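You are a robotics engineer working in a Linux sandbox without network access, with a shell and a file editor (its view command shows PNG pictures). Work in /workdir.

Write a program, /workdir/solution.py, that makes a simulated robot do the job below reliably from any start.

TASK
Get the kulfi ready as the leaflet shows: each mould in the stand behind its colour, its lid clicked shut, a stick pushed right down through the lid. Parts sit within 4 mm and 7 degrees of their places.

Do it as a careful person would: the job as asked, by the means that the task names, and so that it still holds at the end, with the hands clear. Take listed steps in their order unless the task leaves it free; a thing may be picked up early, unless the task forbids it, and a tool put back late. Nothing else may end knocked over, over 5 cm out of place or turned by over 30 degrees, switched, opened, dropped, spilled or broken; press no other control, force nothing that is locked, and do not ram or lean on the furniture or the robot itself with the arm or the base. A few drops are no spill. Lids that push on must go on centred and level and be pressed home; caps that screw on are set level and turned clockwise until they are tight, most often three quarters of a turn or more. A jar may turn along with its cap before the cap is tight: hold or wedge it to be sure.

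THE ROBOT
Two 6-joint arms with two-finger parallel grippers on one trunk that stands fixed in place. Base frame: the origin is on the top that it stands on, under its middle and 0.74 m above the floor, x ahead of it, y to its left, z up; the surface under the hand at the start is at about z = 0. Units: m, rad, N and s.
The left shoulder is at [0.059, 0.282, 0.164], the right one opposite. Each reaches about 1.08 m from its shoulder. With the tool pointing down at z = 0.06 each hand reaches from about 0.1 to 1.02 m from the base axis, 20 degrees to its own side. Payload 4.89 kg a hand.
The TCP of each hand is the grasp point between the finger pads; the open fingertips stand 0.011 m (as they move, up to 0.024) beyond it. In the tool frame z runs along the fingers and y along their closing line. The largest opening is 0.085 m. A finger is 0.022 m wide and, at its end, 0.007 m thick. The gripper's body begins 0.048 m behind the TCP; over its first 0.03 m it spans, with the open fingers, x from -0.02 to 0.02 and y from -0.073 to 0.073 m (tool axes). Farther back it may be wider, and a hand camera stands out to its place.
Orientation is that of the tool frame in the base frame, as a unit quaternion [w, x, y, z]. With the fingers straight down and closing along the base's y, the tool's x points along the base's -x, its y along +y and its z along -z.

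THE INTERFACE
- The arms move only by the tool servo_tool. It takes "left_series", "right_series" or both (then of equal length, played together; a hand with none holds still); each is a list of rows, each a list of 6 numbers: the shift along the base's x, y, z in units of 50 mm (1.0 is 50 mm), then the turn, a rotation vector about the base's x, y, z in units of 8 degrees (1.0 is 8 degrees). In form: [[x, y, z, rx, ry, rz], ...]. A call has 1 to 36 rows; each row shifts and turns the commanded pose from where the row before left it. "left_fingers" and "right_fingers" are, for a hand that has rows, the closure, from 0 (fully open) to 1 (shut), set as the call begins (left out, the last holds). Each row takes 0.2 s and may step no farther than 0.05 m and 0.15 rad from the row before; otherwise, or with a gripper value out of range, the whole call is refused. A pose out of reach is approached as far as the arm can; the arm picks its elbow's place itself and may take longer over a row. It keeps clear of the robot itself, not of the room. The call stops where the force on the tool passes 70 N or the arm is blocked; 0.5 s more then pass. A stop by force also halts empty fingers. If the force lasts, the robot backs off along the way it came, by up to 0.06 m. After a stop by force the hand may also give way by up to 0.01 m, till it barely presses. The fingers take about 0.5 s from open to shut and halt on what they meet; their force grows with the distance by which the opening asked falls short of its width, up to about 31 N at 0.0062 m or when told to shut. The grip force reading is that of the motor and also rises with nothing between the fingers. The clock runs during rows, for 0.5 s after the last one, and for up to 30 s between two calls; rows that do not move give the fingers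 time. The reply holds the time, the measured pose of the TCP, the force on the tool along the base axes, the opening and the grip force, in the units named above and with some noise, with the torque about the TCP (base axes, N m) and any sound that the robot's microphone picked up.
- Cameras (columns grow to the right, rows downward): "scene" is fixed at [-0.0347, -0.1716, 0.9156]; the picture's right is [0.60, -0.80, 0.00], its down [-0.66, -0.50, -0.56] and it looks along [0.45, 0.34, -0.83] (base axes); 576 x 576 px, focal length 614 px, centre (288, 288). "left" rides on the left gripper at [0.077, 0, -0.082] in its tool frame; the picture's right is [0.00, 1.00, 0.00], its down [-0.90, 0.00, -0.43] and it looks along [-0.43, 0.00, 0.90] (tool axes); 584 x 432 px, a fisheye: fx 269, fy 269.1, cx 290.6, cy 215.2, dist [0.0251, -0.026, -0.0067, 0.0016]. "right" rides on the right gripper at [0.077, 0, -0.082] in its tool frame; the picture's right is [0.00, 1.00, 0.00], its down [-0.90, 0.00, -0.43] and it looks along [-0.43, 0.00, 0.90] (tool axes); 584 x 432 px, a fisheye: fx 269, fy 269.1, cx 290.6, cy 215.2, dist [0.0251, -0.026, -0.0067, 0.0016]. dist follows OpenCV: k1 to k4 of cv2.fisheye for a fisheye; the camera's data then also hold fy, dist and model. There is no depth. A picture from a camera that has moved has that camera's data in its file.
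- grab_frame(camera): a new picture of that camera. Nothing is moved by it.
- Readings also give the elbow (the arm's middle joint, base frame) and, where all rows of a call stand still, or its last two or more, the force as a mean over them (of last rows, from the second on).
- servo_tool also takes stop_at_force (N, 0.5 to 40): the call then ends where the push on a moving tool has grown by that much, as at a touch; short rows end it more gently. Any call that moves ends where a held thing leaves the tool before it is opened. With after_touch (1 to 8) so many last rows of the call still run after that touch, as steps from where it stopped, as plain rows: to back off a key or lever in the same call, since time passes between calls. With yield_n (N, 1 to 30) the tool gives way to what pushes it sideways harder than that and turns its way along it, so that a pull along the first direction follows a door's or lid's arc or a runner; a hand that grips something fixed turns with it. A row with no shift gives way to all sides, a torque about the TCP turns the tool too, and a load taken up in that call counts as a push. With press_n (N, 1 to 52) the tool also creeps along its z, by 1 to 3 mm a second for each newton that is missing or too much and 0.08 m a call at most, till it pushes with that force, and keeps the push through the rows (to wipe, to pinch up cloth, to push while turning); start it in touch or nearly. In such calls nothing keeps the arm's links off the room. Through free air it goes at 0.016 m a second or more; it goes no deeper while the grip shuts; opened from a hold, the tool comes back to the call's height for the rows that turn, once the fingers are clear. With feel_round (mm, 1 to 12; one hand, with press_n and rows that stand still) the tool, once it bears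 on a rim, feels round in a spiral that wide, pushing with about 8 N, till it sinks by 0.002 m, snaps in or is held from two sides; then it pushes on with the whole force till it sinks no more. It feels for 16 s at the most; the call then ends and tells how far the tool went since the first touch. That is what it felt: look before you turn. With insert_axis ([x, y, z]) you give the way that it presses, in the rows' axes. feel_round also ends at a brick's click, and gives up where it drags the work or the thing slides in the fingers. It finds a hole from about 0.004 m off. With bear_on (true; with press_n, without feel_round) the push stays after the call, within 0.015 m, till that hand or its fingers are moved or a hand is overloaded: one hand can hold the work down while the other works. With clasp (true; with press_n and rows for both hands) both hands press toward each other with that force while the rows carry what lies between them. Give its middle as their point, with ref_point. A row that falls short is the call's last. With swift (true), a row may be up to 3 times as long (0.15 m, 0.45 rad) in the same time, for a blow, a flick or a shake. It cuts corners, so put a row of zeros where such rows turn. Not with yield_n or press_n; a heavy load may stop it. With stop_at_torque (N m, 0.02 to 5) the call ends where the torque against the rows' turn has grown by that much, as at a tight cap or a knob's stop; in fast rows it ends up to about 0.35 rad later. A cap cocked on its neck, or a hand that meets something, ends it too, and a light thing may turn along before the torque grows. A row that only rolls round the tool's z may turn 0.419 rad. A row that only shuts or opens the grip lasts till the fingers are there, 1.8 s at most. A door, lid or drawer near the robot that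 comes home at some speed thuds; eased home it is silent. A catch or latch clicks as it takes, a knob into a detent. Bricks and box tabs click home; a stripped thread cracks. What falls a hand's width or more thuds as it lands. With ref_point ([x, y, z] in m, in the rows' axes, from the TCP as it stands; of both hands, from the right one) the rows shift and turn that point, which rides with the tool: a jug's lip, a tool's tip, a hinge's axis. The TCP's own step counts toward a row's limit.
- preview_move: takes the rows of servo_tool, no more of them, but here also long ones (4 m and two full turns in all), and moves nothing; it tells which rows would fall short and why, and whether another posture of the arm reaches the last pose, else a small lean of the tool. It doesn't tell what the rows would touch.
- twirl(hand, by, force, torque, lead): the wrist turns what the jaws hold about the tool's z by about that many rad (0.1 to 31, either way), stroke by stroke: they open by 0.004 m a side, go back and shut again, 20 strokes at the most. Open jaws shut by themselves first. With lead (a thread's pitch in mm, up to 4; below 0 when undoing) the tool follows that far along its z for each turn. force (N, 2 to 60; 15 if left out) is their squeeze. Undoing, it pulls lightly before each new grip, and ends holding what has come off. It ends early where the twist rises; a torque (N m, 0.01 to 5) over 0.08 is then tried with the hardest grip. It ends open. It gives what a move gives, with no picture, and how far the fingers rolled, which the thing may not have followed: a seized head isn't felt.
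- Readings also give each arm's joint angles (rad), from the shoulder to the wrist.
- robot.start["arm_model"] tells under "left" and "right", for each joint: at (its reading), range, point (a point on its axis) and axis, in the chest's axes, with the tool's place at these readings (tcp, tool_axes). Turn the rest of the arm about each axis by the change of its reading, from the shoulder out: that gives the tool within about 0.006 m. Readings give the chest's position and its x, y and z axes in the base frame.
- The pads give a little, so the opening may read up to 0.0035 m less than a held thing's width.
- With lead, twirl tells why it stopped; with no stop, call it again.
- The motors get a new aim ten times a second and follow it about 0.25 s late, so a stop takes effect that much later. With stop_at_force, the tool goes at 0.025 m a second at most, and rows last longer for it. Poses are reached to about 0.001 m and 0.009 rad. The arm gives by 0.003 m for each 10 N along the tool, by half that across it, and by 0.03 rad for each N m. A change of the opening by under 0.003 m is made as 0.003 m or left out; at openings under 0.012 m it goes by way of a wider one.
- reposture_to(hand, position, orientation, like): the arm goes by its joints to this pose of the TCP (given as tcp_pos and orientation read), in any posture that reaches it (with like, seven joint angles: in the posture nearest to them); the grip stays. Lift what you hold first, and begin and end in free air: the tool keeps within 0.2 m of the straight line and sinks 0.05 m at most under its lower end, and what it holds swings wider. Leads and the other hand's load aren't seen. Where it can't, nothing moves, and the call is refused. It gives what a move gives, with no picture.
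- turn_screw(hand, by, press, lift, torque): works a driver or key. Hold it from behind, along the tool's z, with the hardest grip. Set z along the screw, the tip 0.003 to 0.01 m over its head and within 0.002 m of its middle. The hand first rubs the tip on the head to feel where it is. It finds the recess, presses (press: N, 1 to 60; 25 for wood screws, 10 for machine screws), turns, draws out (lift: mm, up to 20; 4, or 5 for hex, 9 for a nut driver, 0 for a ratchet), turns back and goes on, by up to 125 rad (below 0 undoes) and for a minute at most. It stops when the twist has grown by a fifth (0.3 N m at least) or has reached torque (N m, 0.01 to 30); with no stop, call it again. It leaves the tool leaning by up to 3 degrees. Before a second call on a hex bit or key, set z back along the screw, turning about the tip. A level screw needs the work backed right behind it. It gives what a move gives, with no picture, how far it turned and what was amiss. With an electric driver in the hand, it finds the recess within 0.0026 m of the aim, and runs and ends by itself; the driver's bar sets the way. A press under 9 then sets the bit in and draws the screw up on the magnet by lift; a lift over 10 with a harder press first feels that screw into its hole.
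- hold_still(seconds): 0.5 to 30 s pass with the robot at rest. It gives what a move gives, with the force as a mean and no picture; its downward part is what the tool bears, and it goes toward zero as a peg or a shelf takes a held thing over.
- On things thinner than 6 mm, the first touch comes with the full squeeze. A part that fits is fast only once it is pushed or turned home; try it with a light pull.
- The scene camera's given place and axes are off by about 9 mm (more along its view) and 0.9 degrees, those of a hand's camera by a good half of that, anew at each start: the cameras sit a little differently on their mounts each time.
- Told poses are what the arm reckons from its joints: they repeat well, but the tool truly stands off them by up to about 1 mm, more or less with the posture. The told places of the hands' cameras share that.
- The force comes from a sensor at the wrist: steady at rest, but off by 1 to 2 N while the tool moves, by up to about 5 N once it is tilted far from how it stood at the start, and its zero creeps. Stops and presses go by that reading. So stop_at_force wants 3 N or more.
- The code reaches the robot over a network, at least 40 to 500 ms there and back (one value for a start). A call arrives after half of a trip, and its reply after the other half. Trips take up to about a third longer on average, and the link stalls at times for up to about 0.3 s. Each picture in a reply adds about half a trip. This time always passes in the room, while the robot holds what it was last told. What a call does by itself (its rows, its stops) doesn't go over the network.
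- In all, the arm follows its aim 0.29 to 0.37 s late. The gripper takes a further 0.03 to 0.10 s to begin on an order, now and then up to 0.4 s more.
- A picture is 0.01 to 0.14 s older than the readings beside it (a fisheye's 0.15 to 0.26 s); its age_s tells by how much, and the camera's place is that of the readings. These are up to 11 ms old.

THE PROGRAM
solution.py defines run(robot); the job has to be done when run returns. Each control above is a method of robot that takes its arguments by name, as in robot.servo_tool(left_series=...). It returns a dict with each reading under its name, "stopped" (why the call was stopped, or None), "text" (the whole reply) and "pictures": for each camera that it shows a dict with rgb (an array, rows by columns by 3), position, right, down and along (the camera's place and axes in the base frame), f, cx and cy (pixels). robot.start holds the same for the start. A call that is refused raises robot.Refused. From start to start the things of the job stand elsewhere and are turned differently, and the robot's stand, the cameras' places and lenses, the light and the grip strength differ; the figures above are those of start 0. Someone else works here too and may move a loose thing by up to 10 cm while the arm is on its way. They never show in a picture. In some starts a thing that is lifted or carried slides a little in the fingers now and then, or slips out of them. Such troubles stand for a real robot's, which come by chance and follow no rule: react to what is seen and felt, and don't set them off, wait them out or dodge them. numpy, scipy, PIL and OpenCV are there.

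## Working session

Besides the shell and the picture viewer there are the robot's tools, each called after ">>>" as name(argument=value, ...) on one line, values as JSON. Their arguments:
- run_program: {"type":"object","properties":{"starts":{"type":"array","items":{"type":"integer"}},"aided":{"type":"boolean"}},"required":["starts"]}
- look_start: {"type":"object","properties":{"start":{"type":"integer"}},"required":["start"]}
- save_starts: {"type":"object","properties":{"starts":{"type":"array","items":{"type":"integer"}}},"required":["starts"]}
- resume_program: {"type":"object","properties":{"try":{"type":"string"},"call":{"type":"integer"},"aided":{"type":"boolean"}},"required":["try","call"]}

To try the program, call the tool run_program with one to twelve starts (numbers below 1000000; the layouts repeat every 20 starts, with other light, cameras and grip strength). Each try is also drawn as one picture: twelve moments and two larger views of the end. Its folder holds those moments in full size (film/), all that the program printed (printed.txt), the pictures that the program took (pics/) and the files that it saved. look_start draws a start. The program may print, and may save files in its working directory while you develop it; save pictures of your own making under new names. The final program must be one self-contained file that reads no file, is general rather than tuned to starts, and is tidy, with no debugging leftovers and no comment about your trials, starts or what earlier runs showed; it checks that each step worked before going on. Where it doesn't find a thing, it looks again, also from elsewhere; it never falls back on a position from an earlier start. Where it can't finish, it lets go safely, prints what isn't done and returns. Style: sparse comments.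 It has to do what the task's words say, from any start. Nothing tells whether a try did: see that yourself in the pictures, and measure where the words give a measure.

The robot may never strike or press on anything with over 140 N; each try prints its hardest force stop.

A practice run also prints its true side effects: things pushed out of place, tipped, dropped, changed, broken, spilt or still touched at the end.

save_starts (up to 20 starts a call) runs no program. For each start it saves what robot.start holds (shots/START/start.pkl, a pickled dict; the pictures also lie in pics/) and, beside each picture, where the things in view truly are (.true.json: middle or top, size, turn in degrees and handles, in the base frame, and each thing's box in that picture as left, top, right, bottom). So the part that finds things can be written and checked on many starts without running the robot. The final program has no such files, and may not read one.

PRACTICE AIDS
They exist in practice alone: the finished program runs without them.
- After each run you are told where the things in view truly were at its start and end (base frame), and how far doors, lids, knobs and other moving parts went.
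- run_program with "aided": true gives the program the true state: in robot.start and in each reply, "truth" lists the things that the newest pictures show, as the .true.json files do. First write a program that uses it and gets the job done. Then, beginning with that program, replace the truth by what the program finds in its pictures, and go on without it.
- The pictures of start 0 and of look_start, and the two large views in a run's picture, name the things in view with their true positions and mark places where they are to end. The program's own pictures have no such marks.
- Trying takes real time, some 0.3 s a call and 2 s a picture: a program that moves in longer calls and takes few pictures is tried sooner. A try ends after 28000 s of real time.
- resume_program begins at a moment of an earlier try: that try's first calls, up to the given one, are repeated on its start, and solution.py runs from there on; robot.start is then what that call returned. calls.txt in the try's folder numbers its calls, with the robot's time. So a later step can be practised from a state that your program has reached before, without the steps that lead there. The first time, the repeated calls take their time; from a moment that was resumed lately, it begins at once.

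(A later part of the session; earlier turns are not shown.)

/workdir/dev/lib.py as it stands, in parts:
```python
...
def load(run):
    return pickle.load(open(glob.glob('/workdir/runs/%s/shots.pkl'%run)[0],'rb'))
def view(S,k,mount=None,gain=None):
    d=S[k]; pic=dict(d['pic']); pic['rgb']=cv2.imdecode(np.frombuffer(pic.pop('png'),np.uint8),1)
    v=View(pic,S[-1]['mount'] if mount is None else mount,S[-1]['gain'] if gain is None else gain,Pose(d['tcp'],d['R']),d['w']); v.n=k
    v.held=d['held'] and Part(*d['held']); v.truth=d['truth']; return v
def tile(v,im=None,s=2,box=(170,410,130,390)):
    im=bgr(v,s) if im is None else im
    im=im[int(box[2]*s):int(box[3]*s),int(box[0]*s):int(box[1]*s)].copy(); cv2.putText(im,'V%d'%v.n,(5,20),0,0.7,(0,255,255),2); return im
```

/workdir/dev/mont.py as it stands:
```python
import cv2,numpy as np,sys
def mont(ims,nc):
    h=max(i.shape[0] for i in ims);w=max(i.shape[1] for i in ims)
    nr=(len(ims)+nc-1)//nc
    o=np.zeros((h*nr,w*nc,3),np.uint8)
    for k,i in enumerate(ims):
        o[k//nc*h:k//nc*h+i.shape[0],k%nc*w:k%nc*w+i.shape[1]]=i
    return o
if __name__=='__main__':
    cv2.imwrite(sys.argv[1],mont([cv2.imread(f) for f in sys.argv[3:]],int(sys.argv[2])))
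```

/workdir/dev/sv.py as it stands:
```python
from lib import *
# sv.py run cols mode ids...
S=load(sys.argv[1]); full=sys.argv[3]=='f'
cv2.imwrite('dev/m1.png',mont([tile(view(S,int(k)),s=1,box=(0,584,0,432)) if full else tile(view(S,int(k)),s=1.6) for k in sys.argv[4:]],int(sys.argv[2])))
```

```bash
cd /workdir; cat > dev/lg.sh <<'EOF'
#!/bin/sh
# lg.sh run from-pattern count [width]
awk -v pat="$2" '$0~pat{p=1} p' /workdir/runs/$1/log.txt | grep -v ">> plan_\|plan_placing  ->\|>> check_hold\|check_hold  ->\|>> release" | sed 's/stopped in row \([0-9]*\) (left hand): the force on the tool changed.*as muc/TOUCH\1/; s/stopped in row \([0-9]*\) (left hand): the force on the tool changed by as much/TOUCH\1/; s/tilt0.0 //g; s/stop_at_force/F/; s/^ *//' | cut -c1-${4:-200} | head -$3
EOF
chmod +x dev/lg.sh; dev/lg.sh 007_start0 '>> pick .stick' 62; echo; dev/lg.sh 007_start3 'pick .green.*call 4[0-9]' 22 260
```

```text
>> pick [stick[(426.9 28.6 119.0) s0.64]] call 298
plan_grasp  -> G[[0.87 0.5  0.  ] 0 0.025] 
#303 t353 rows15  -> (445.0 -1.8 158.9) w24.8 g0 F[-0.3, -0.1, 0.6]  
LOOK V51 P[(445.0 -1.8 158.9) lean-0,0 tw-60] held None bamboo stick [0.427, -0.007, 0.064] t0 z[0.009, 0.119] | bamboo stick [0.427, 0.029, 0.064] t0 z[0.009, 0.119]
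fit_stick [[V51], stick[(426.9 28.6 119.0) s0.64]] -> stick[(432.4 22.4 119.0) s0.68] 
#306 t355 rows5  -> (432.6 22.1 150.8) w24.8 g0 F[0.2, -0.4, 0.1]  
#307 t358 rows10 {'F': 5} -> (432.4 21.9 106.4) w24.8 g0 F[-0.1, -0.5, 0.6]  
LOOK V52 P[(432.4 21.9 106.4) lean-0,0 tw-60] held None bamboo stick [0.427, 0.029, 0.064] t0 z[0.009, 0.119] | bamboo stick [0.427, -0.007, 0.064] t0 z[0.009, 0.119]
fit_stick [[V51, V52], stick[(432.4 22.4 119.0) s0.68]] -> stick[(431.7 21.4 121.3) s0.69] 
#309 t359 rows2 {'F': 5} -> (431.5 21.3 109.3) w24.8 g0 F[-0.2, -0.1, 0.4]  
#310 t360 rows2  -> (431.6 21.3 109.3) w5.3 g29 F[0.3, 0.0, 0.3]  
#311 t362 rows6  -> (431.5 20.9 149.2) w5.3 g29 F[-0.6, -0.4, 0.3]  
>> sink_stick [[green, 0]] call 311
#314 t366 rows14  -> (374.5 272.6 207.3) w5.3 g29 F[0.2, -0.7, 0.4]  
LOOK V53 P[(374.5 272.6 207.3) lean0,0 tw-0] held stick[(0.0 0.0 -12.0) tilt0.1 s0.69] bamboo stick [0.365, 0.272, 0.162] t0 z[0.107, 0.217] | mould lid [0.305, 0.286, 0.079] t0 z[0.072, 0.085]
fit [[V53], lid[(374.6 273.1 85.0) s0.00]] -> lid[(374.6 273.1 85.0) s0.66] 
lid_hole [V53, (374.6 273.1 85.0)] -> (377.0 272.3 85.0) 
stick_end [V53, stick[(374.5 272.6 219.3) tilt0.1 s0.69]] -> (353.6 -15.6 -935.3) 
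#317 t368 rows5  -> (377.8 272.2 190.7) w5.3 g28 F[0.0, -0.2, 0.4]  
#318 t369 rows5 {'F': 4} -> (377.4 272.8 185.1) w5.3 g29 F[0.2, -0.1, 1.3] TOUCH4h 
LOOK V54 P[(377.4 272.8 185.1) lean-0,0 tw-0] held stick[(0.0 0.0 -12.0) tilt0.1 s0.69] bamboo stick [0.368, 0.273, 0.14] t1 z[0.085, 0.195] | mould lid [0.305, 0.286, 0.079] t0 z[0.072, 0.085]
stick_end [V54, stick[(377.4 272.8 197.1) tilt0.1 s0.69]] -> (356.0 -18.4 -934.3) 
#320 t372 rows13 {'F': 25} -> (378.6 272.9 146.8) w5.3 g28 F[0.3, -0.6, 1.9] TOUCH12 
#321 t374 rows2  -> (377.6 272.1 147.1) w18.9 g0 F[0.2, -0.4, 1.5]  
#322 t376 rows5  -> (376.9 272.8 197.0) w18.9 g0 F[-0.3, -0.1, 0.3]  thud
>> press [(377.0 272.3 138.0), [green, 0]] call 322
#324 t377 rows2  -> (376.9 272.8 196.9) w0.0 g25 F[-0.4, -0.2, 0.6]  
#326 t379 rows5  -> (377.4 272.5 174.3) w0.0 g25 F[0.1, -0.4, 1.1]  
#327 t381 rows8 {'F': 5} -> (377.2 272.6 142.1) w0.0 g25 F[-0.5, 0.0, 0.2]  
!! press there is nothing to press
!! sink_stick there is nothing to press
>> recover [] call 327
#328 t382 rows2  -> (377.2 272.5 142.1) w13.9 g0 F[-0.6, 0.0, 0.5]  
#329 t384 rows4  -> (377.0 272.5 202.0) w13.9 g0 F[-0.5, -0.4, 0.1]  
>> survey [stick] call 329
#331 t387 rows12  -> (289.9 129.9 360.0) w13.9 g0 F[0.0, -0.3, 0.0]  
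LOOK V55 P[(289.9 129.9 360.0) lean-0,-0 tw-0] held None mould lid [0.277, 0.137, 0.079] t0 z[0.072, 0.085] | mould lid [0.289, 0.212, 0.079] t0 z[0.072, 0.085]
>> pick [stick[(427.9 -6.6 119.0) s0.50]] call 332
plan_grasp  -> G[[-0.87  0.5   0.  ] 0 0.025] 
#338 t392 rows18  -> (445.5 24.0 158.8) w24.8 g0 F[0.2, 0.0, 1.1]  
LOOK V56 P[(445.5 24.0 158.8) lean-0,-0 tw60] held None bamboo stick [0.427, -0.007, 0.064] t0 z[0.009, 0.119] | bamboo stick [0.427, -0.043, 0.064] t0 z[0.009, 0.119]
fit_stick [[V56], stick[(427.9 -6.6 119.0) s0.50]] -> stick[(440.1 -1.7 119.0) s0.35] 
#341 t394 rows5  -> (440.2 -1.7 151.0) w24.8 g0 F[0.1, -0.3, 0.7]  
#342 t396 rows10 {'F': 5} -> (440.2 -2.0 106.9) w24.8 g0 F[-0.2, -0.1, 1.0]  
LOOK V57 P[(440.2 -2.0 106.9) lean-0,-0 tw60] held None bamboo stick [0.427, -0.007, 0.064] t0 z[0.009, 0.119] | bamboo stick [0.427, -0.043, 0.064] t0 z[0.009, 0.119]
fit_stick [[V56, V57], stick[(440.1 -1.7 119.0) s0.35]] -> stick[(434.3 -5.5 118.1) s0.27] 
!! pick the stick isn't where it was
>> recover [] call 343
#344 t398 rows2  -> (440.1 -2.0 106.9) w38.8 g0 F[-0.3, -0.3, 0.9]  
#345 t399 rows4  -> (439.8 -1.3 166.7) w38.8 g0 F[0.1, -0.1, 0.1]  
>> survey [stick] call 345
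#347 t404 rows17  -> (289.1 129.8 360.1) w38.8 g0 F[0.0, -0.6, 0.4]  
LOOK V58 P[(289.1 129.8 360.1) lean-0,0 tw-0] held None mould lid [0.277, 0.137, 0.079] t0 z[0.072, 0.085] | mould lid [0.289, 0.212, 0.079] t0 z[0.072, 0.085]
>> pick [stick[(425.3 -42.6 119.0) s0.53]] call 348
plan_grasp  -> G[[0.87 0.5  0.  ] 0 0.025] 
#354 t409 rows18  -> (442.5 -72.6 158.9) w24.8 g0 F[-0.2, 0.2, 1.0]  
LOOK V59 P[(442.5 -72.6 158.9) lean-0,-0 tw-60] held None bamboo stick [0.427, -0.079, 0.064] t0 z[0.009, 0.119] | bamboo stick [0.427, -0.043, 0.064] t0 z[0.009, 0.119]
fit_stick [[V59], stick[(425.3 -42.6 119.0) s0.53]] -> stick[(431.2 -48.5 119.0) s0.74] 
#357 t410 rows5  -> (431.1 -48.4 150.7) w24.8 g0 F[-0.4, 0.5, 0.5]  
#358 t413 rows10 {'F': 5} -> (431.1 -48.7 106.9) w24.8 g0 F[-0.3, -0.2, 0.8]  
LOOK V60 P[(431.1 -48.7 106.9) lean-0,-0 tw-60] held None bamboo stick [0.427, -0.043, 0.064] t0 z[0.009, 0.119] | bamboo stick [0.427, -0.079, 0.064] t0 z[0.009, 0.119]
fit_stick [[V59, V60], stick[(431.2 -48.5 119.0) s0.74]] -> stick[(430.9 -48.5 116.9) s0.57] 

>> pick [green[(200.3 508.5 83.0) s0.66]] call 44
plan_grasp  -> G[[0. 1. 0.] 15 0.062] 
#57 t67 rows12  -> (224.8 507.4 123.0) w62.0 g0 F[0.1, 0.8, -0.2]  
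LOOK V11 P[(224.8 507.4 123.0) lean0,15 tw0] held None green mould [0.201, 0.51, 0.046] t0 z[0.009, 0.083] | pink mould [0.202, 0.434, 0.046] t0 z[0.009, 0.083]
fit [[V11], green[(200.3 508.5 83.0) s0.66]] -> green[(201.5 509.1 83.0) s0.81] 
#60 t69 rows5  -> (201.9 508.8 115.8) w62.0 g0 F[-0.1, 0.2, -0.3]  
#61 t71 rows9 {'F': 5} -> (201.8 508.7 82.2) w62.0 g0 F[0.1, -0.3, -0.5] stopped in row 9 (left hand): the arm was blocked (upper arm on someth 
!! pick stopped in row 9 (left hand): the arm was blocked (upper arm on something outside); the commanded pose is now the measured one
>> recover [] call 61
#62 t73 rows2  -> (201.8 508.7 82.4) w76.0 g0 F[0.1, 0.0, -0.2]  
#63 t74 rows4  -> (201.5 508.4 109.0) w76.0 g0 F[-0.9, 0.6, -0.2]  
>> survey [green] call 63
!! survey no clear way
>> recover [] call 87
#88 t77 rows2  -> (201.5 508.6 109.2) w84.8 g0 F[-0.3, 2.4, -1.0]  
#89 t79 rows4  -> (201.7 508.3 169.4) w84.8 g0 F[-0.6, 0.4, -0.4]  
>> survey [green] call 89
#91 t83 rows17  -> (290.0 130.1 326.6) w84.8 g0 F[0.0, 0.9, -0.6]  
!! survey the arm fell short
>> recover [] call 91
#92 t84 rows2  -> (289.9 130.1 326.6) w84.8 g0 F[0.1, 0.5, -0.8]  
#93 t85 rows4  -> (289.6 130.1 386.6) w84.8 g0 F[0.0, 0.7, -0.9]  
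```

View /workdir/runs/007_start3/film.png

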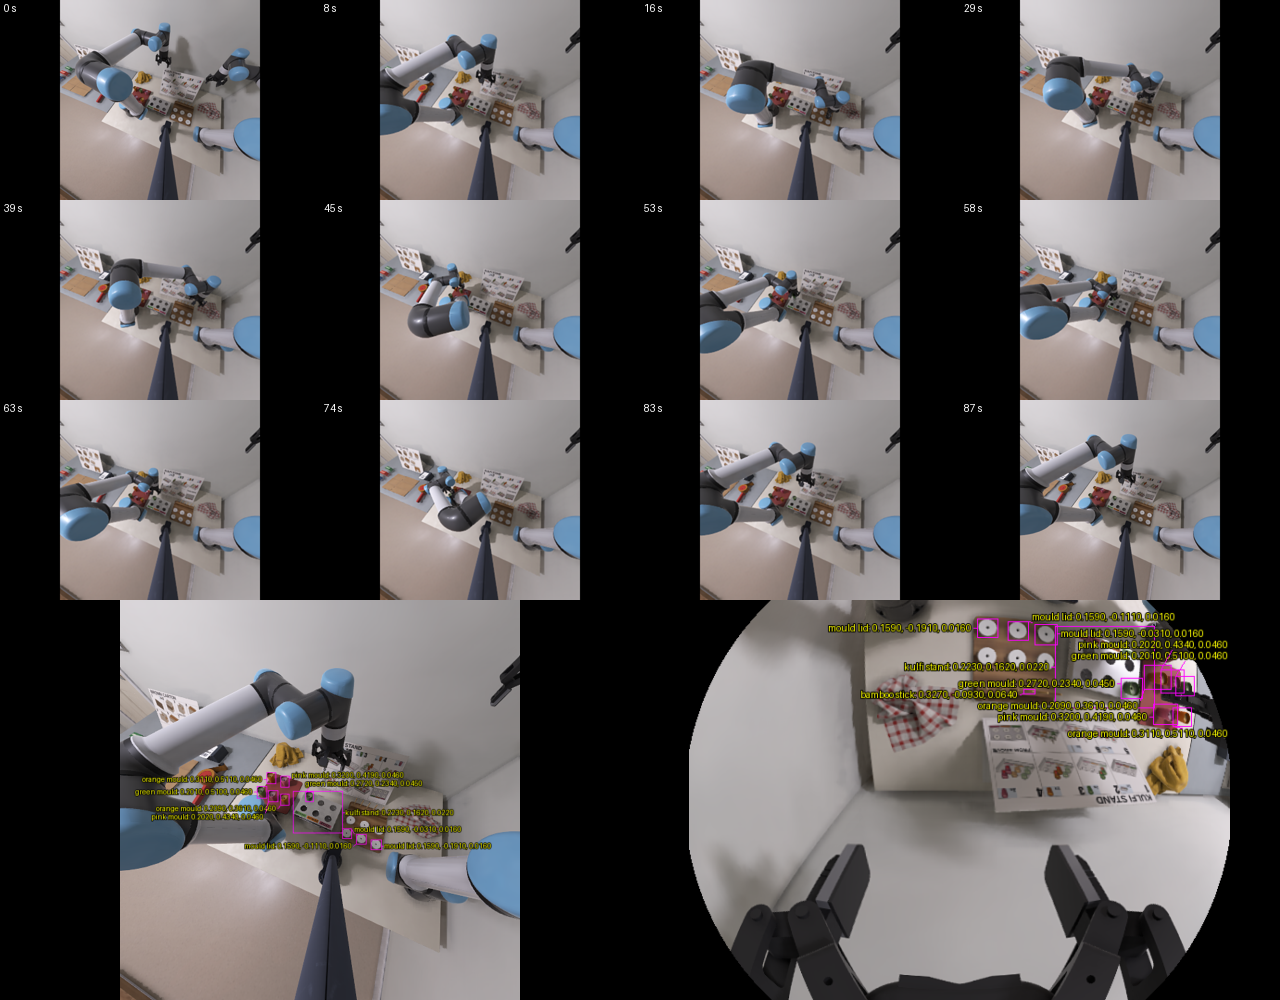

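```bash
cd /workdir && ls runs/007_start3/film; python3 - <<'EOF'
import sys; sys.path.insert(0,'dev')
from lib import *
S=load('007_start3'); print(len(S))
import os
fs=sorted(glob.glob('runs/007_start3/film/*'))
ims=[cv2.imread(fs[9]),cv2.imread('shots/3/pics/000_scene.png') if os.path.exists('shots/3/pics/000_scene.png') else cv2.imread(glob.glob('shots/3/pics/*scene.png')[0])]+[tile(view(S,k),s=1,box=(0,584,0,432)) for k in (7,11)]
print([i.shape for i in ims])
cv2.imwrite('dev/m1.png',mont(ims,2))
d=pickle.load(open('shots/3/start.pkl','rb'))
for j in d['arm_model']['left']['joints'] if isinstance(d['arm_model']['left'],dict) and 'joints' in d['arm_model']['left'] else [d['arm_model']['left']]: print(j)
EOF
```

```text
00_0s.png
01_8s.png
02_16s.png
03_29s.png
04_39s.png
05_45s.png
06_53s.png
07_58s.png
08_63s.png
09_74s.png
10_83s.png
11_87s.png
13
[(400, 640, 3), (576, 576, 3), (432, 584, 3), (432, 584, 3)]
{'at': [0.12252, -0.04573, 0.0, 1.6715, 1.6263, 1.57045, 0.12235], 'range': [[-2.96706, 2.96706], [-1.65806, 1.95477], [0.0, 0.0], [0.03491, 2.86234], [-1.15192, 4.76475], [-2.96706, 2.96706], [-3.05433, 3.05433]], 'point': [[0.06, 0.42, 0.0], [0.0431, 0.283, 0.0], [0.0431, 0.283, 0.0], [0.0398, 0.4154, 0.4246], [0.4283, 0.3676, 0.4031], [0.4128, 0.2415, 0.4031], [0.5121, 0.2293, 0.3031]], 'axis': [[0.0, 0.0, -1.0], [0.1223, 0.9925, 0.0], [0.0, 0.0, 0.0], [0.1223, 0.9925, 0.0], [-0.1223, -0.9925, 0.0], [0.9925, -0.1223, 0.0005], [-0.0005, 0.0003, 1.0]], 'slides': [False, False, False, False, False, False, False], 'tcp': [0.5121, 0.2292, 0.1611], 'tool_axes': [[-1.0, 0.0003, -0.0005], [0.0003, 1.0, -0.0003], [0.0005, -0.0003, -1.0]]}
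```

View /workdir/dev/m1.png

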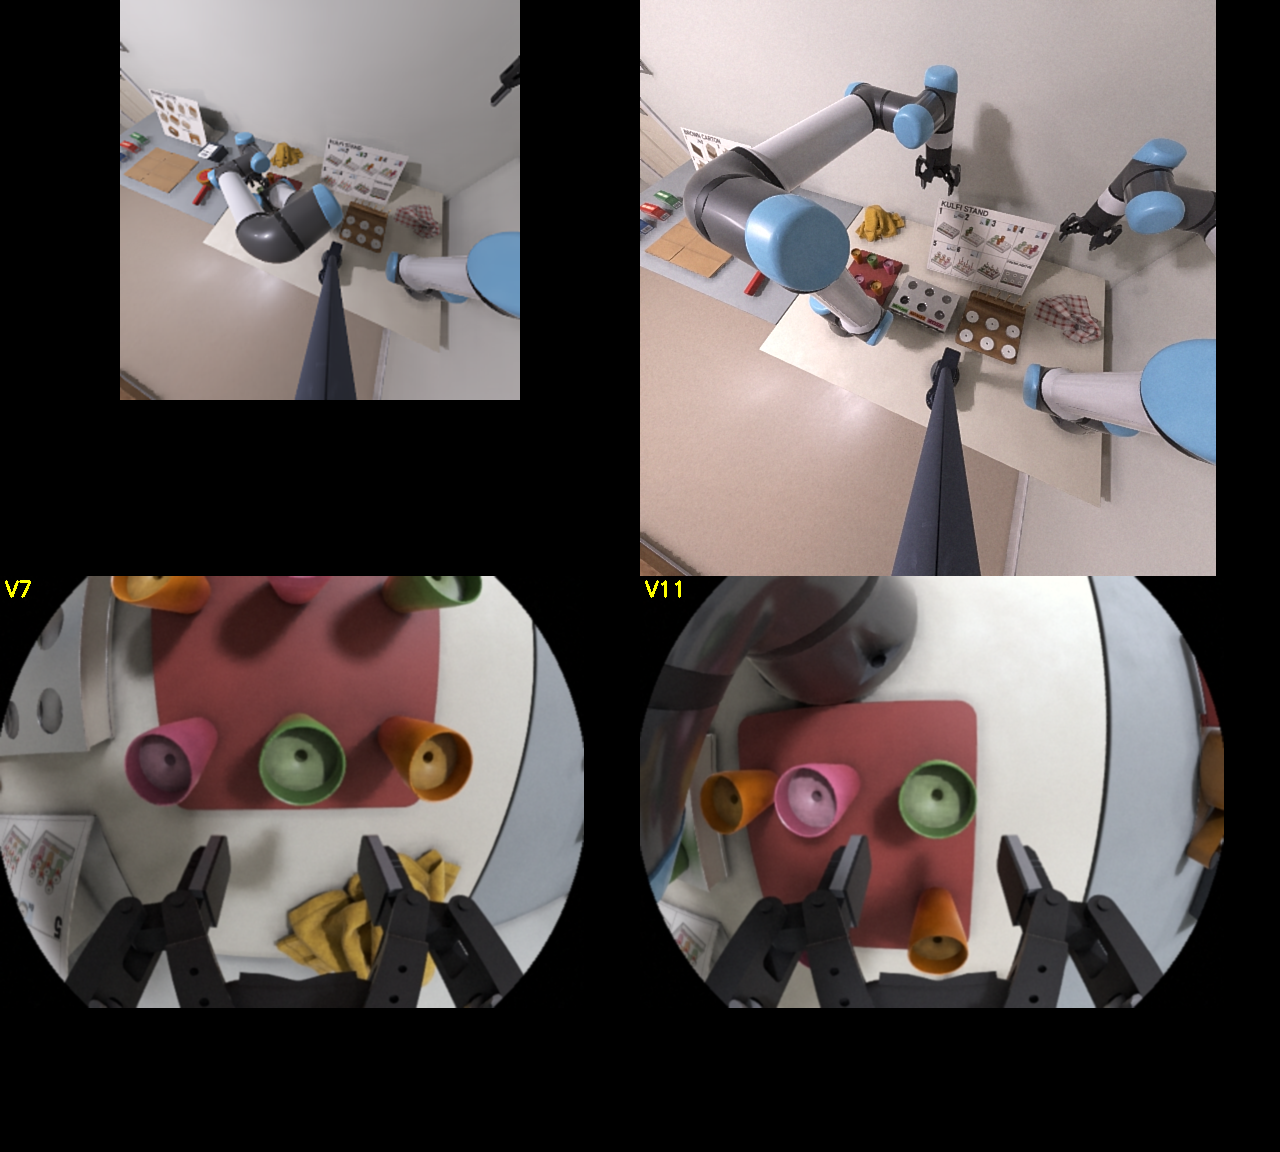

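```bash
cd /workdir && python3 dev/sv.py 007_start0 4 c 51 52 53 54 56 57 59 60; grep -n "heard\|snap\|thud\|feel_round\|!!" runs/007_start[025]/log.txt | cut -c1-200 | sed 's/stopped in row.*as muc/TOUCH/' | grep -v "stick\|press there"
```

```text
runs/007_start0/log.txt:222:      #170 t205 rows4  -> (375.9 272.3 94.1) w47.9 g31 F[-5.2, -1.9, 21.1]  snap
runs/007_start0/log.txt:261:      #200 t239 rows5  -> (304.1 287.1 108.9) w0.0 g21 F[-7.8, -2.2, 30.2]  snap
runs/007_start0/log.txt:288:      #221 t263 rows4  -> (362.6 199.5 95.1) w47.9 g30 F[-3.4, -1.2, 20.7]  snap
runs/007_start0/log.txt:316:      #242 t285 rows4 {'stop_at_force': 6} -> (289.6 212.7 95.7) w47.9 g31 F[-0.3, -0.6, -0.5] TOUCHh snap
runs/007_start0/log.txt:344:      #264 t309 rows4  -> (348.7 125.5 94.8) w47.9 g31 F[-5.4, 2.2, 21.1]  snap
runs/007_start0/log.txt:355:!! pick the lid isn't where it was
runs/007_start0/log.txt:387:      #295 t345 rows4  -> (278.4 137.1 95.5) w46.4 g30 F[-5.2, 1.0, 23.0]  snap
runs/007_start0/log.txt:420:      #322 t376 rows5  -> (376.9 272.8 197.0) w18.9 g0 F[-0.3, -0.1, 0.3]  thud
runs/007_start2/log.txt:230:      #177 t208 rows5  -> (393.6 272.3 109.2) w0.0 g23 F[-8.0, 0.7, 29.0]  snap
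runs/007_start2/log.txt:267:      #207 t240 rows5  -> (322.4 274.2 108.6) w0.0 g23 F[-4.9, 0.7, 27.9]  snap
runs/007_start2/log.txt:304:      #237 t274 rows5  -> (392.3 197.0 109.1) w0.0 g23 F[-5.2, -0.2, 27.2]  snap
runs/007_start2/log.txt:331:      #258 t296 rows4  -> (320.6 197.8 93.8) w47.9 g33 F[-4.7, 1.5, 21.1]  snap
runs/007_start2/log.txt:370:      #289 t332 rows5  -> (391.3 121.9 109.2) w0.0 g23 F[-6.4, 3.4, 27.6]  snap
runs/007_start2/log.txt:379:!! pick the lid isn't where it was
runs/007_start2/log.txt:411:      #318 t366 rows4  -> (319.9 123.0 94.7) w47.9 g32 F[-4.5, 3.3, 21.4]  snap
runs/007_start5/log.txt:221:      #199 t220 rows4  -> (313.2 238.2 95.4) w47.9 g43 F[-6.2, 1.4, 23.3]  snap
runs/007_start5/log.txt:250:      #220 t246 rows3 {'press_n': 12, 'feel_round': 4.0, 'insert_axis': [0, 0, -1]} -> (239.4 237.1 96.6) w47.9 g43 F[0.3, -0.6, 1.1] stopped in row 3 (left hand): it sank 
runs/007_start5/log.txt:261:      #230 t258 rows5  -> (241.1 236.7 108.7) w0.0 g33 F[-4.4, 1.1, 28.0]  snap
runs/007_start5/log.txt:289:      #252 t284 rows4  -> (313.7 162.6 96.3) w47.9 g43 F[-5.7, 2.5, 22.7]  snap
runs/007_start5/log.txt:319:      #274 t311 rows4  -> (241.8 162.0 96.4) w47.9 g43 F[-5.2, 2.1, 23.6]  snap
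runs/007_start5/log.txt:349:      #297 t339 rows4  -> (313.3 87.6 95.9) w47.9 g43 F[-3.8, 1.6, 22.4]  snap
runs/007_start5/log.txt:378:      #318 t365 rows4 {'stop_at_force': 6} -> (241.3 87.8 95.9) w47.2 g40 F[0.5, -0.5, -0.9] TOUCHh snap
runs/007_start5/log.txt:410:      #344 t396 rows5  -> (315.1 237.2 196.6) w18.7 g0 F[0.1, -0.7, -0.4]  thud
```

View /workdir/dev/m1.png

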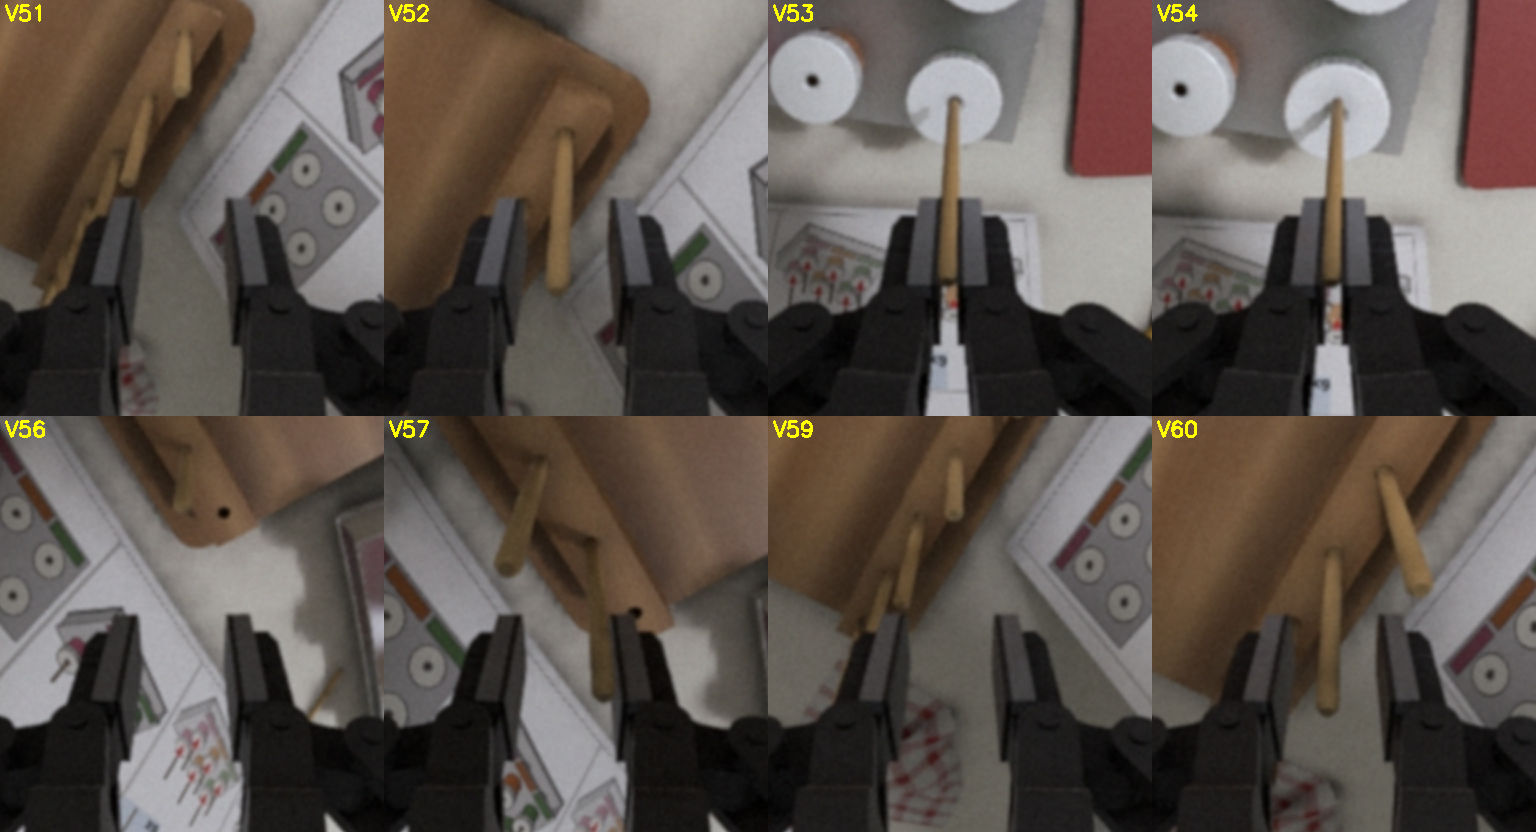

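```bash
cd /workdir && sed -n 347,366p runs/007_start0/log.txt | cut -c1-250; sed -n 372,390p runs/007_start2/log.txt | cut -c1-250;  sed -n 243,262p runs/007_start5/log.txt | cut -c1-250; grep -h "LOOK" runs/007_start[025]/log.txt | grep -A0 "held [goplr]" | wc -l; grep -h -A2 ">> check_hold" runs/007_start[025]/log.txt | grep "fit " | cut -c1-140
```

```text
      #266 t311 rows2  -> (348.7 125.6 95.0) w62.1 g0 F[-0.1, 0.1, 0.8]  
      #267 t313 rows4  -> (348.3 125.8 124.2) w62.1 g0 F[-0.1, -0.8, 0.1]  
>> pick [lid[(260.3 -140.3 22.0) tilt0.0 s0.80]] call 267
>> plan_grasp [lid[(260.3 -140.3 22.0) tilt0.0 s0.80]] call 267
    plan_grasp  -> G[[0. 1. 0.] 0 0.068] 
      #270 t316 rows12  -> (294.9 -140.0 61.5) w68.0 g0 F[-0.2, -0.3, 1.1]  
    LOOK V46 P[(294.9 -140.0 61.5) lean-0,-0 tw-0] held None mould lid [0.354, -0.112, 0.016] t0 z[0.009, 0.022] | bamboo stick [0.427, -0.151, 0.064] t0 z[0.009, 0.119]
    fit [[V46], lid[(260.3 -140.3 22.0) tilt0.0 s0.80]] -> lid[(265.1 -151.8 22.0) tilt0.0 s0.15] 
!! pick the lid isn't where it was
>> recover [] call 271
      #272 t318 rows2  -> (294.9 -139.9 61.5) w81.9 g0 F[-0.2, -0.4, 0.9]  
      #273 t319 rows4  -> (295.0 -140.2 122.3) w81.9 g0 F[-0.4, -0.4, 0.4]  
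>> survey [lid] call 273
      #275 t323 rows16  -> (290.2 130.1 359.5) w81.9 g0 F[-0.1, -1.0, 0.1]  
    LOOK V47 P[(290.2 130.1 359.5) lean-0,-0 tw-0] held None mould lid [0.289, 0.212, 0.079] t0 z[0.072, 0.085] | pink mould [0.277, 0.137, 0.045] t0 z[0.008, 0.082]
    find_lids [V47, 0.022] -> [lid[(354.9 -109.8 22.0) tilt0.0 s0.75]] 
>> pick [lid[(354.9 -109.8 22.0) tilt0.0 s0.75]] call 276
>> plan_grasp [lid[(354.9 -109.8 22.0) tilt0.0 s0.75]] call 276
    plan_grasp  -> G[[0. 1. 0.] 0 0.068] 
      #279 t328 rows18  -> (389.4 -109.7 62.3) w68.0 g0 F[-0.1, -0.4, 0.8]  
      #291 t334 rows3  -> (391.0 122.0 128.8) w0.0 g25 F[-0.5, -0.5, -0.3]  
>> pick [lid[(259.7 -140.8 22.0) tilt0.0 s0.82]] call 291
>> plan_grasp [lid[(259.7 -140.8 22.0) tilt0.0 s0.82]] call 291
    plan_grasp  -> G[[0. 1. 0.] 0 0.068] 
      #294 t337 rows13  -> (294.5 -140.7 61.8) w67.7 g0 F[-0.6, -0.3, 0.6]  
    LOOK V46 P[(294.5 -140.7 61.8) lean0,-0 tw0] held None mould lid [0.313, -0.1, 0.016] t0 z[0.009, 0.022] | bamboo stick [0.427, -0.151, 0.064] t0 z[0.009, 0.119]
    fit [[V46], lid[(259.7 -140.8 22.0) tilt0.0 s0.82]] -> lid[(271.6 -137.3 22.0) tilt0.0 s0.16] 
!! pick the lid isn't where it was
>> recover [] call 295
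      #296 t339 rows2  -> (294.5 -140.7 61.8) w82.4 g0 F[-0.4, -0.4, 0.8]  
      #297 t340 rows5  -> (294.1 -140.9 122.0) w82.4 g0 F[-0.1, -0.1, -0.4]  
>> survey [lid] call 297
      #299 t344 rows16  -> (289.9 129.6 359.3) w82.4 g0 F[-0.3, -0.9, 0.4]  
    LOOK V47 P[(289.9 129.6 359.3) lean0,-0 tw0] held None mould lid [0.319, 0.198, 0.079] t0 z[0.072, 0.085] | pink mould [0.319, 0.123, 0.045] t0 z[0.008, 0.082]
    find_lids [V47, 0.022] -> [lid[(313.7 -98.6 22.0) tilt0.0 s0.77]] 
>> pick [lid[(313.7 -98.6 22.0) tilt0.0 s0.77]] call 300
>> plan_grasp [lid[(313.7 -98.6 22.0) tilt0.0 s0.77]] call 300
    plan_grasp  -> G[[0. 1. 0.] 0 0.068] 
      #303 t349 rows17  -> (348.2 -98.9 62.5) w67.7 g0 F[-0.4, 0.0, 0.6]  
>> check_hold [V36] call 216
    fit [[V36], lid[(294.3 237.1 120.0) tilt0.0 s0.71]] -> lid[(293.9 237.1 121.4) tilt5.2 s0.44] 
    check_hold  -> lid[(293.9 237.1 121.4) tilt5.2 s0.44] 
    fit [[V36], green[(240.6 237.3 82.0) tilt0.0 s0.00]] -> green[(240.6 236.7 82.0) tilt0.0 s0.72] 
    rim_middle [V36, (240.6 236.7 82.0)] -> (240.2 237.3 82.0) 
      #218 t241 rows6  -> (238.8 237.5 107.9) w47.9 g43 F[0.4, -0.5, 0.0]  
      #219 t242 rows10 {'stop_at_force': 3} -> (239.2 236.9 107.3) w47.9 g42 F[0.1, -0.4, 0.3] stopped in row 3 (left hand): the force on the tool changed by as much 
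      #220 t246 rows3 {'press_n': 12, 'feel_round': 4.0, 'insert_axis': [0, 0, -1]} -> (239.4 237.1 96.6) w47.9 g43 F[0.3, -0.6, 1.1] stopped in row 3 (left hand): it sank and bears again, or is held from 
      #221 t247 rows4  -> (240.1 236.7 96.2) w47.9 g43 F[-6.0, 1.7, 24.9]  
      #222 t248 rows1  -> (239.8 237.2 96.7) w47.9 g42 F[-0.5, -0.2, 3.5]  
>> release [0.03] call 222
      #223 t250 rows2  -> (239.6 237.2 95.6) w61.9 g0 F[0.4, -0.2, 0.2]  
      #224 t251 rows4  -> (239.3 237.1 126.0) w61.9 g0 F[0.2, 0.1, -0.9]  
>> press [(240.2 237.3 85.0), [green, 1]] call 224
      #226 t253 rows2  -> (239.4 237.0 126.0) w0.0 g35 F[0.1, -0.5, -0.7]  
      #228 t255 rows5  -> (240.3 237.3 121.0) w0.0 g34 F[0.2, -0.6, -0.2]  
      #229 t256 rows8 {'stop_at_force': 5} -> (240.3 237.4 110.3) w0.0 g32 F[0.4, -0.3, 1.3] stopped in row 5 (left hand): the force on the tool changed by as much 
    press  -> 0.08627 
      #230 t258 rows5  -> (241.1 236.7 108.7) w0.0 g33 F[-4.4, 1.1, 28.0]  snap
      #231 t259 rows1  -> (240.7 237.1 109.0) w0.0 g33 F[0.0, -1.1, 3.6]  
71
    fit [[V9], green[(373.3 273.3 142.5) tilt0.1 s0.62]] -> green[(373.6 273.3 141.5) tilt0.3 s0.63] 
    fit [[V13], green[(303.6 285.8 141.8) tilt0.2 s0.63]] -> green[(304.3 285.8 141.2) tilt0.0 s0.63] 
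    fit [[V17], orange[(361.0 199.7 142.1) tilt0.0 s0.60]] -> orange[(362.0 199.7 141.2) tilt0.2 s0.62] 
    fit [[V21], orange[(290.6 212.3 141.7) tilt0.2 s0.67]] -> orange[(291.1 212.3 140.9) tilt0.1 s0.62] 
    fit [[V25], pink[(347.3 125.9 142.1) tilt0.2 s0.66]] -> pink[(347.9 125.9 141.5) tilt0.3 s0.69] 
    fit [[V29], pink[(277.3 137.9 141.9) tilt0.2 s0.59]] -> pink[(278.0 137.9 140.3) tilt0.2 s0.72] 
    fit [[V33], lid[(428.5 272.8 120.2) tilt0.4 s0.73]] -> lid[(429.2 272.8 119.4) tilt1.5 s0.45] 
    fit [[V36], lid[(357.9 285.4 120.1) tilt0.3 s0.70]] -> lid[(357.3 285.4 121.7) tilt4.3 s0.52] 
    fit [[V39], lid[(413.4 214.0 120.2) tilt0.1 s0.73]] -> lid[(414.9 214.4 117.8) tilt0.8 s0.45] 
    fit [[V42], lid[(342.6 226.0 119.9) tilt0.2 s0.71]] -> lid[(343.1 226.1 119.4) tilt1.0 s0.53] 
    fit [[V45], lid[(400.1 139.6 120.2) tilt0.2 s0.70]] -> lid[(401.3 140.0 118.2) tilt0.5 s0.46] 
    fit [[V50], lid[(328.6 152.8 120.4) tilt0.1 s0.70]] -> lid[(329.5 153.1 118.8) tilt0.2 s0.48] 
    fit [[V9], green[(392.7 272.4 142.7) tilt0.2 s0.63]] -> green[(392.1 272.4 142.8) tilt0.6 s0.68] 
    fit [[V13], green[(320.4 273.9 141.8) tilt0.1 s0.63]] -> green[(319.6 273.9 142.2) tilt0.5 s0.71] 
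    fit [[V17], orange[(391.9 197.4 142.1) tilt0.0 s0.61]] -> orange[(391.1 197.4 142.1) tilt0.5 s0.64] 
    fit [[V21], orange[(319.0 198.4 142.0) tilt0.0 s0.68]] -> orange[(318.7 198.4 142.4) tilt0.2 s0.66] 
    fit [[V25], pink[(389.8 122.0 141.9) tilt0.0 s0.65]] -> pink[(388.8 122.0 143.0) tilt0.5 s0.73] 
    fit [[V29], pink[(318.2 124.4 142.0) tilt0.0 s0.62]] -> pink[(317.3 124.4 143.1) tilt0.5 s0.75] 
    fit [[V33], lid[(446.7 272.7 120.2) tilt0.0 s0.75]] -> lid[(447.5 272.7 119.3) tilt0.5 s0.46] 
    fit [[V36], lid[(374.5 273.7 120.3) tilt0.1 s0.67]] -> lid[(374.9 273.7 120.2) tilt0.1 s0.54] 
    fit [[V39], lid[(438.6 224.9 120.1) tilt0.3 s0.75]] -> lid[(438.6 224.9 119.6) tilt0.1 s0.54] 
    fit [[V42], lid[(365.8 226.2 119.6) tilt0.2 s0.73]] -> lid[(365.5 226.1 119.3) tilt0.0 s0.51] 
    fit [[V45], lid[(437.4 148.8 120.2) tilt0.2 s0.72]] -> lid[(437.5 148.9 119.4) tilt0.1 s0.56] 
    fit [[V50], lid[(372.6 123.2 119.9) tilt0.1 s0.72]] -> lid[(372.1 123.2 121.2) tilt3.9 s0.55] 
    fit [[V9], green[(312.0 238.0 142.1) tilt0.0 s0.62]] -> green[(311.8 238.0 141.3) tilt0.1 s0.65] 
    fit [[V13], green[(239.9 237.4 142.3) tilt0.1 s0.68]] -> green[(239.6 237.4 143.6) tilt0.3 s0.59] 
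    fit [[V17], orange[(313.6 162.6 142.5) tilt0.0 s0.71]] -> orange[(313.3 162.6 141.1) tilt0.1 s0.70] 
    fit [[V21], orange[(241.1 162.1 142.2) tilt0.0 s0.67]] -> orange[(240.7 162.1 142.4) tilt0.0 s0.65] 
    fit [[V25], pink[(313.3 87.9 141.8) tilt0.0 s0.60]] -> pink[(312.7 87.9 143.2) tilt0.0 s0.69] 
    fit [[V29], pink[(241.2 87.3 142.3) tilt0.0 s0.67]] -> pink[(240.0 87.3 142.9) tilt0.2 s0.63] 
    fit [[V33], lid[(367.0 237.2 119.7) tilt0.1 s0.73]] -> lid[(368.2 237.2 117.2) tilt0.3 s0.38] 
    fit [[V36], lid[(294.3 237.1 120.0) tilt0.0 s0.71]] -> lid[(293.9 237.1 121.4) tilt5.2 s0.44] 
    fit [[V39], lid[(360.0 189.9 120.0) tilt0.3 s0.73]] -> lid[(361.0 190.4 117.4) tilt0.9 s0.54] 
    fit [[V42], lid[(294.6 162.8 119.4) tilt0.1 s0.69]] -> lid[(295.0 162.8 120.8) tilt4.2 s0.45] 
    fit [[V45], lid[(360.9 114.6 119.9) tilt0.1 s0.70]] -> lid[(361.5 115.0 117.7) tilt0.7 s0.49] 
    fit [[V48], lid[(296.0 86.8 119.8) tilt0.0 s0.66]] -> lid[(296.4 86.8 121.3) tilt3.4 s0.45] 
```

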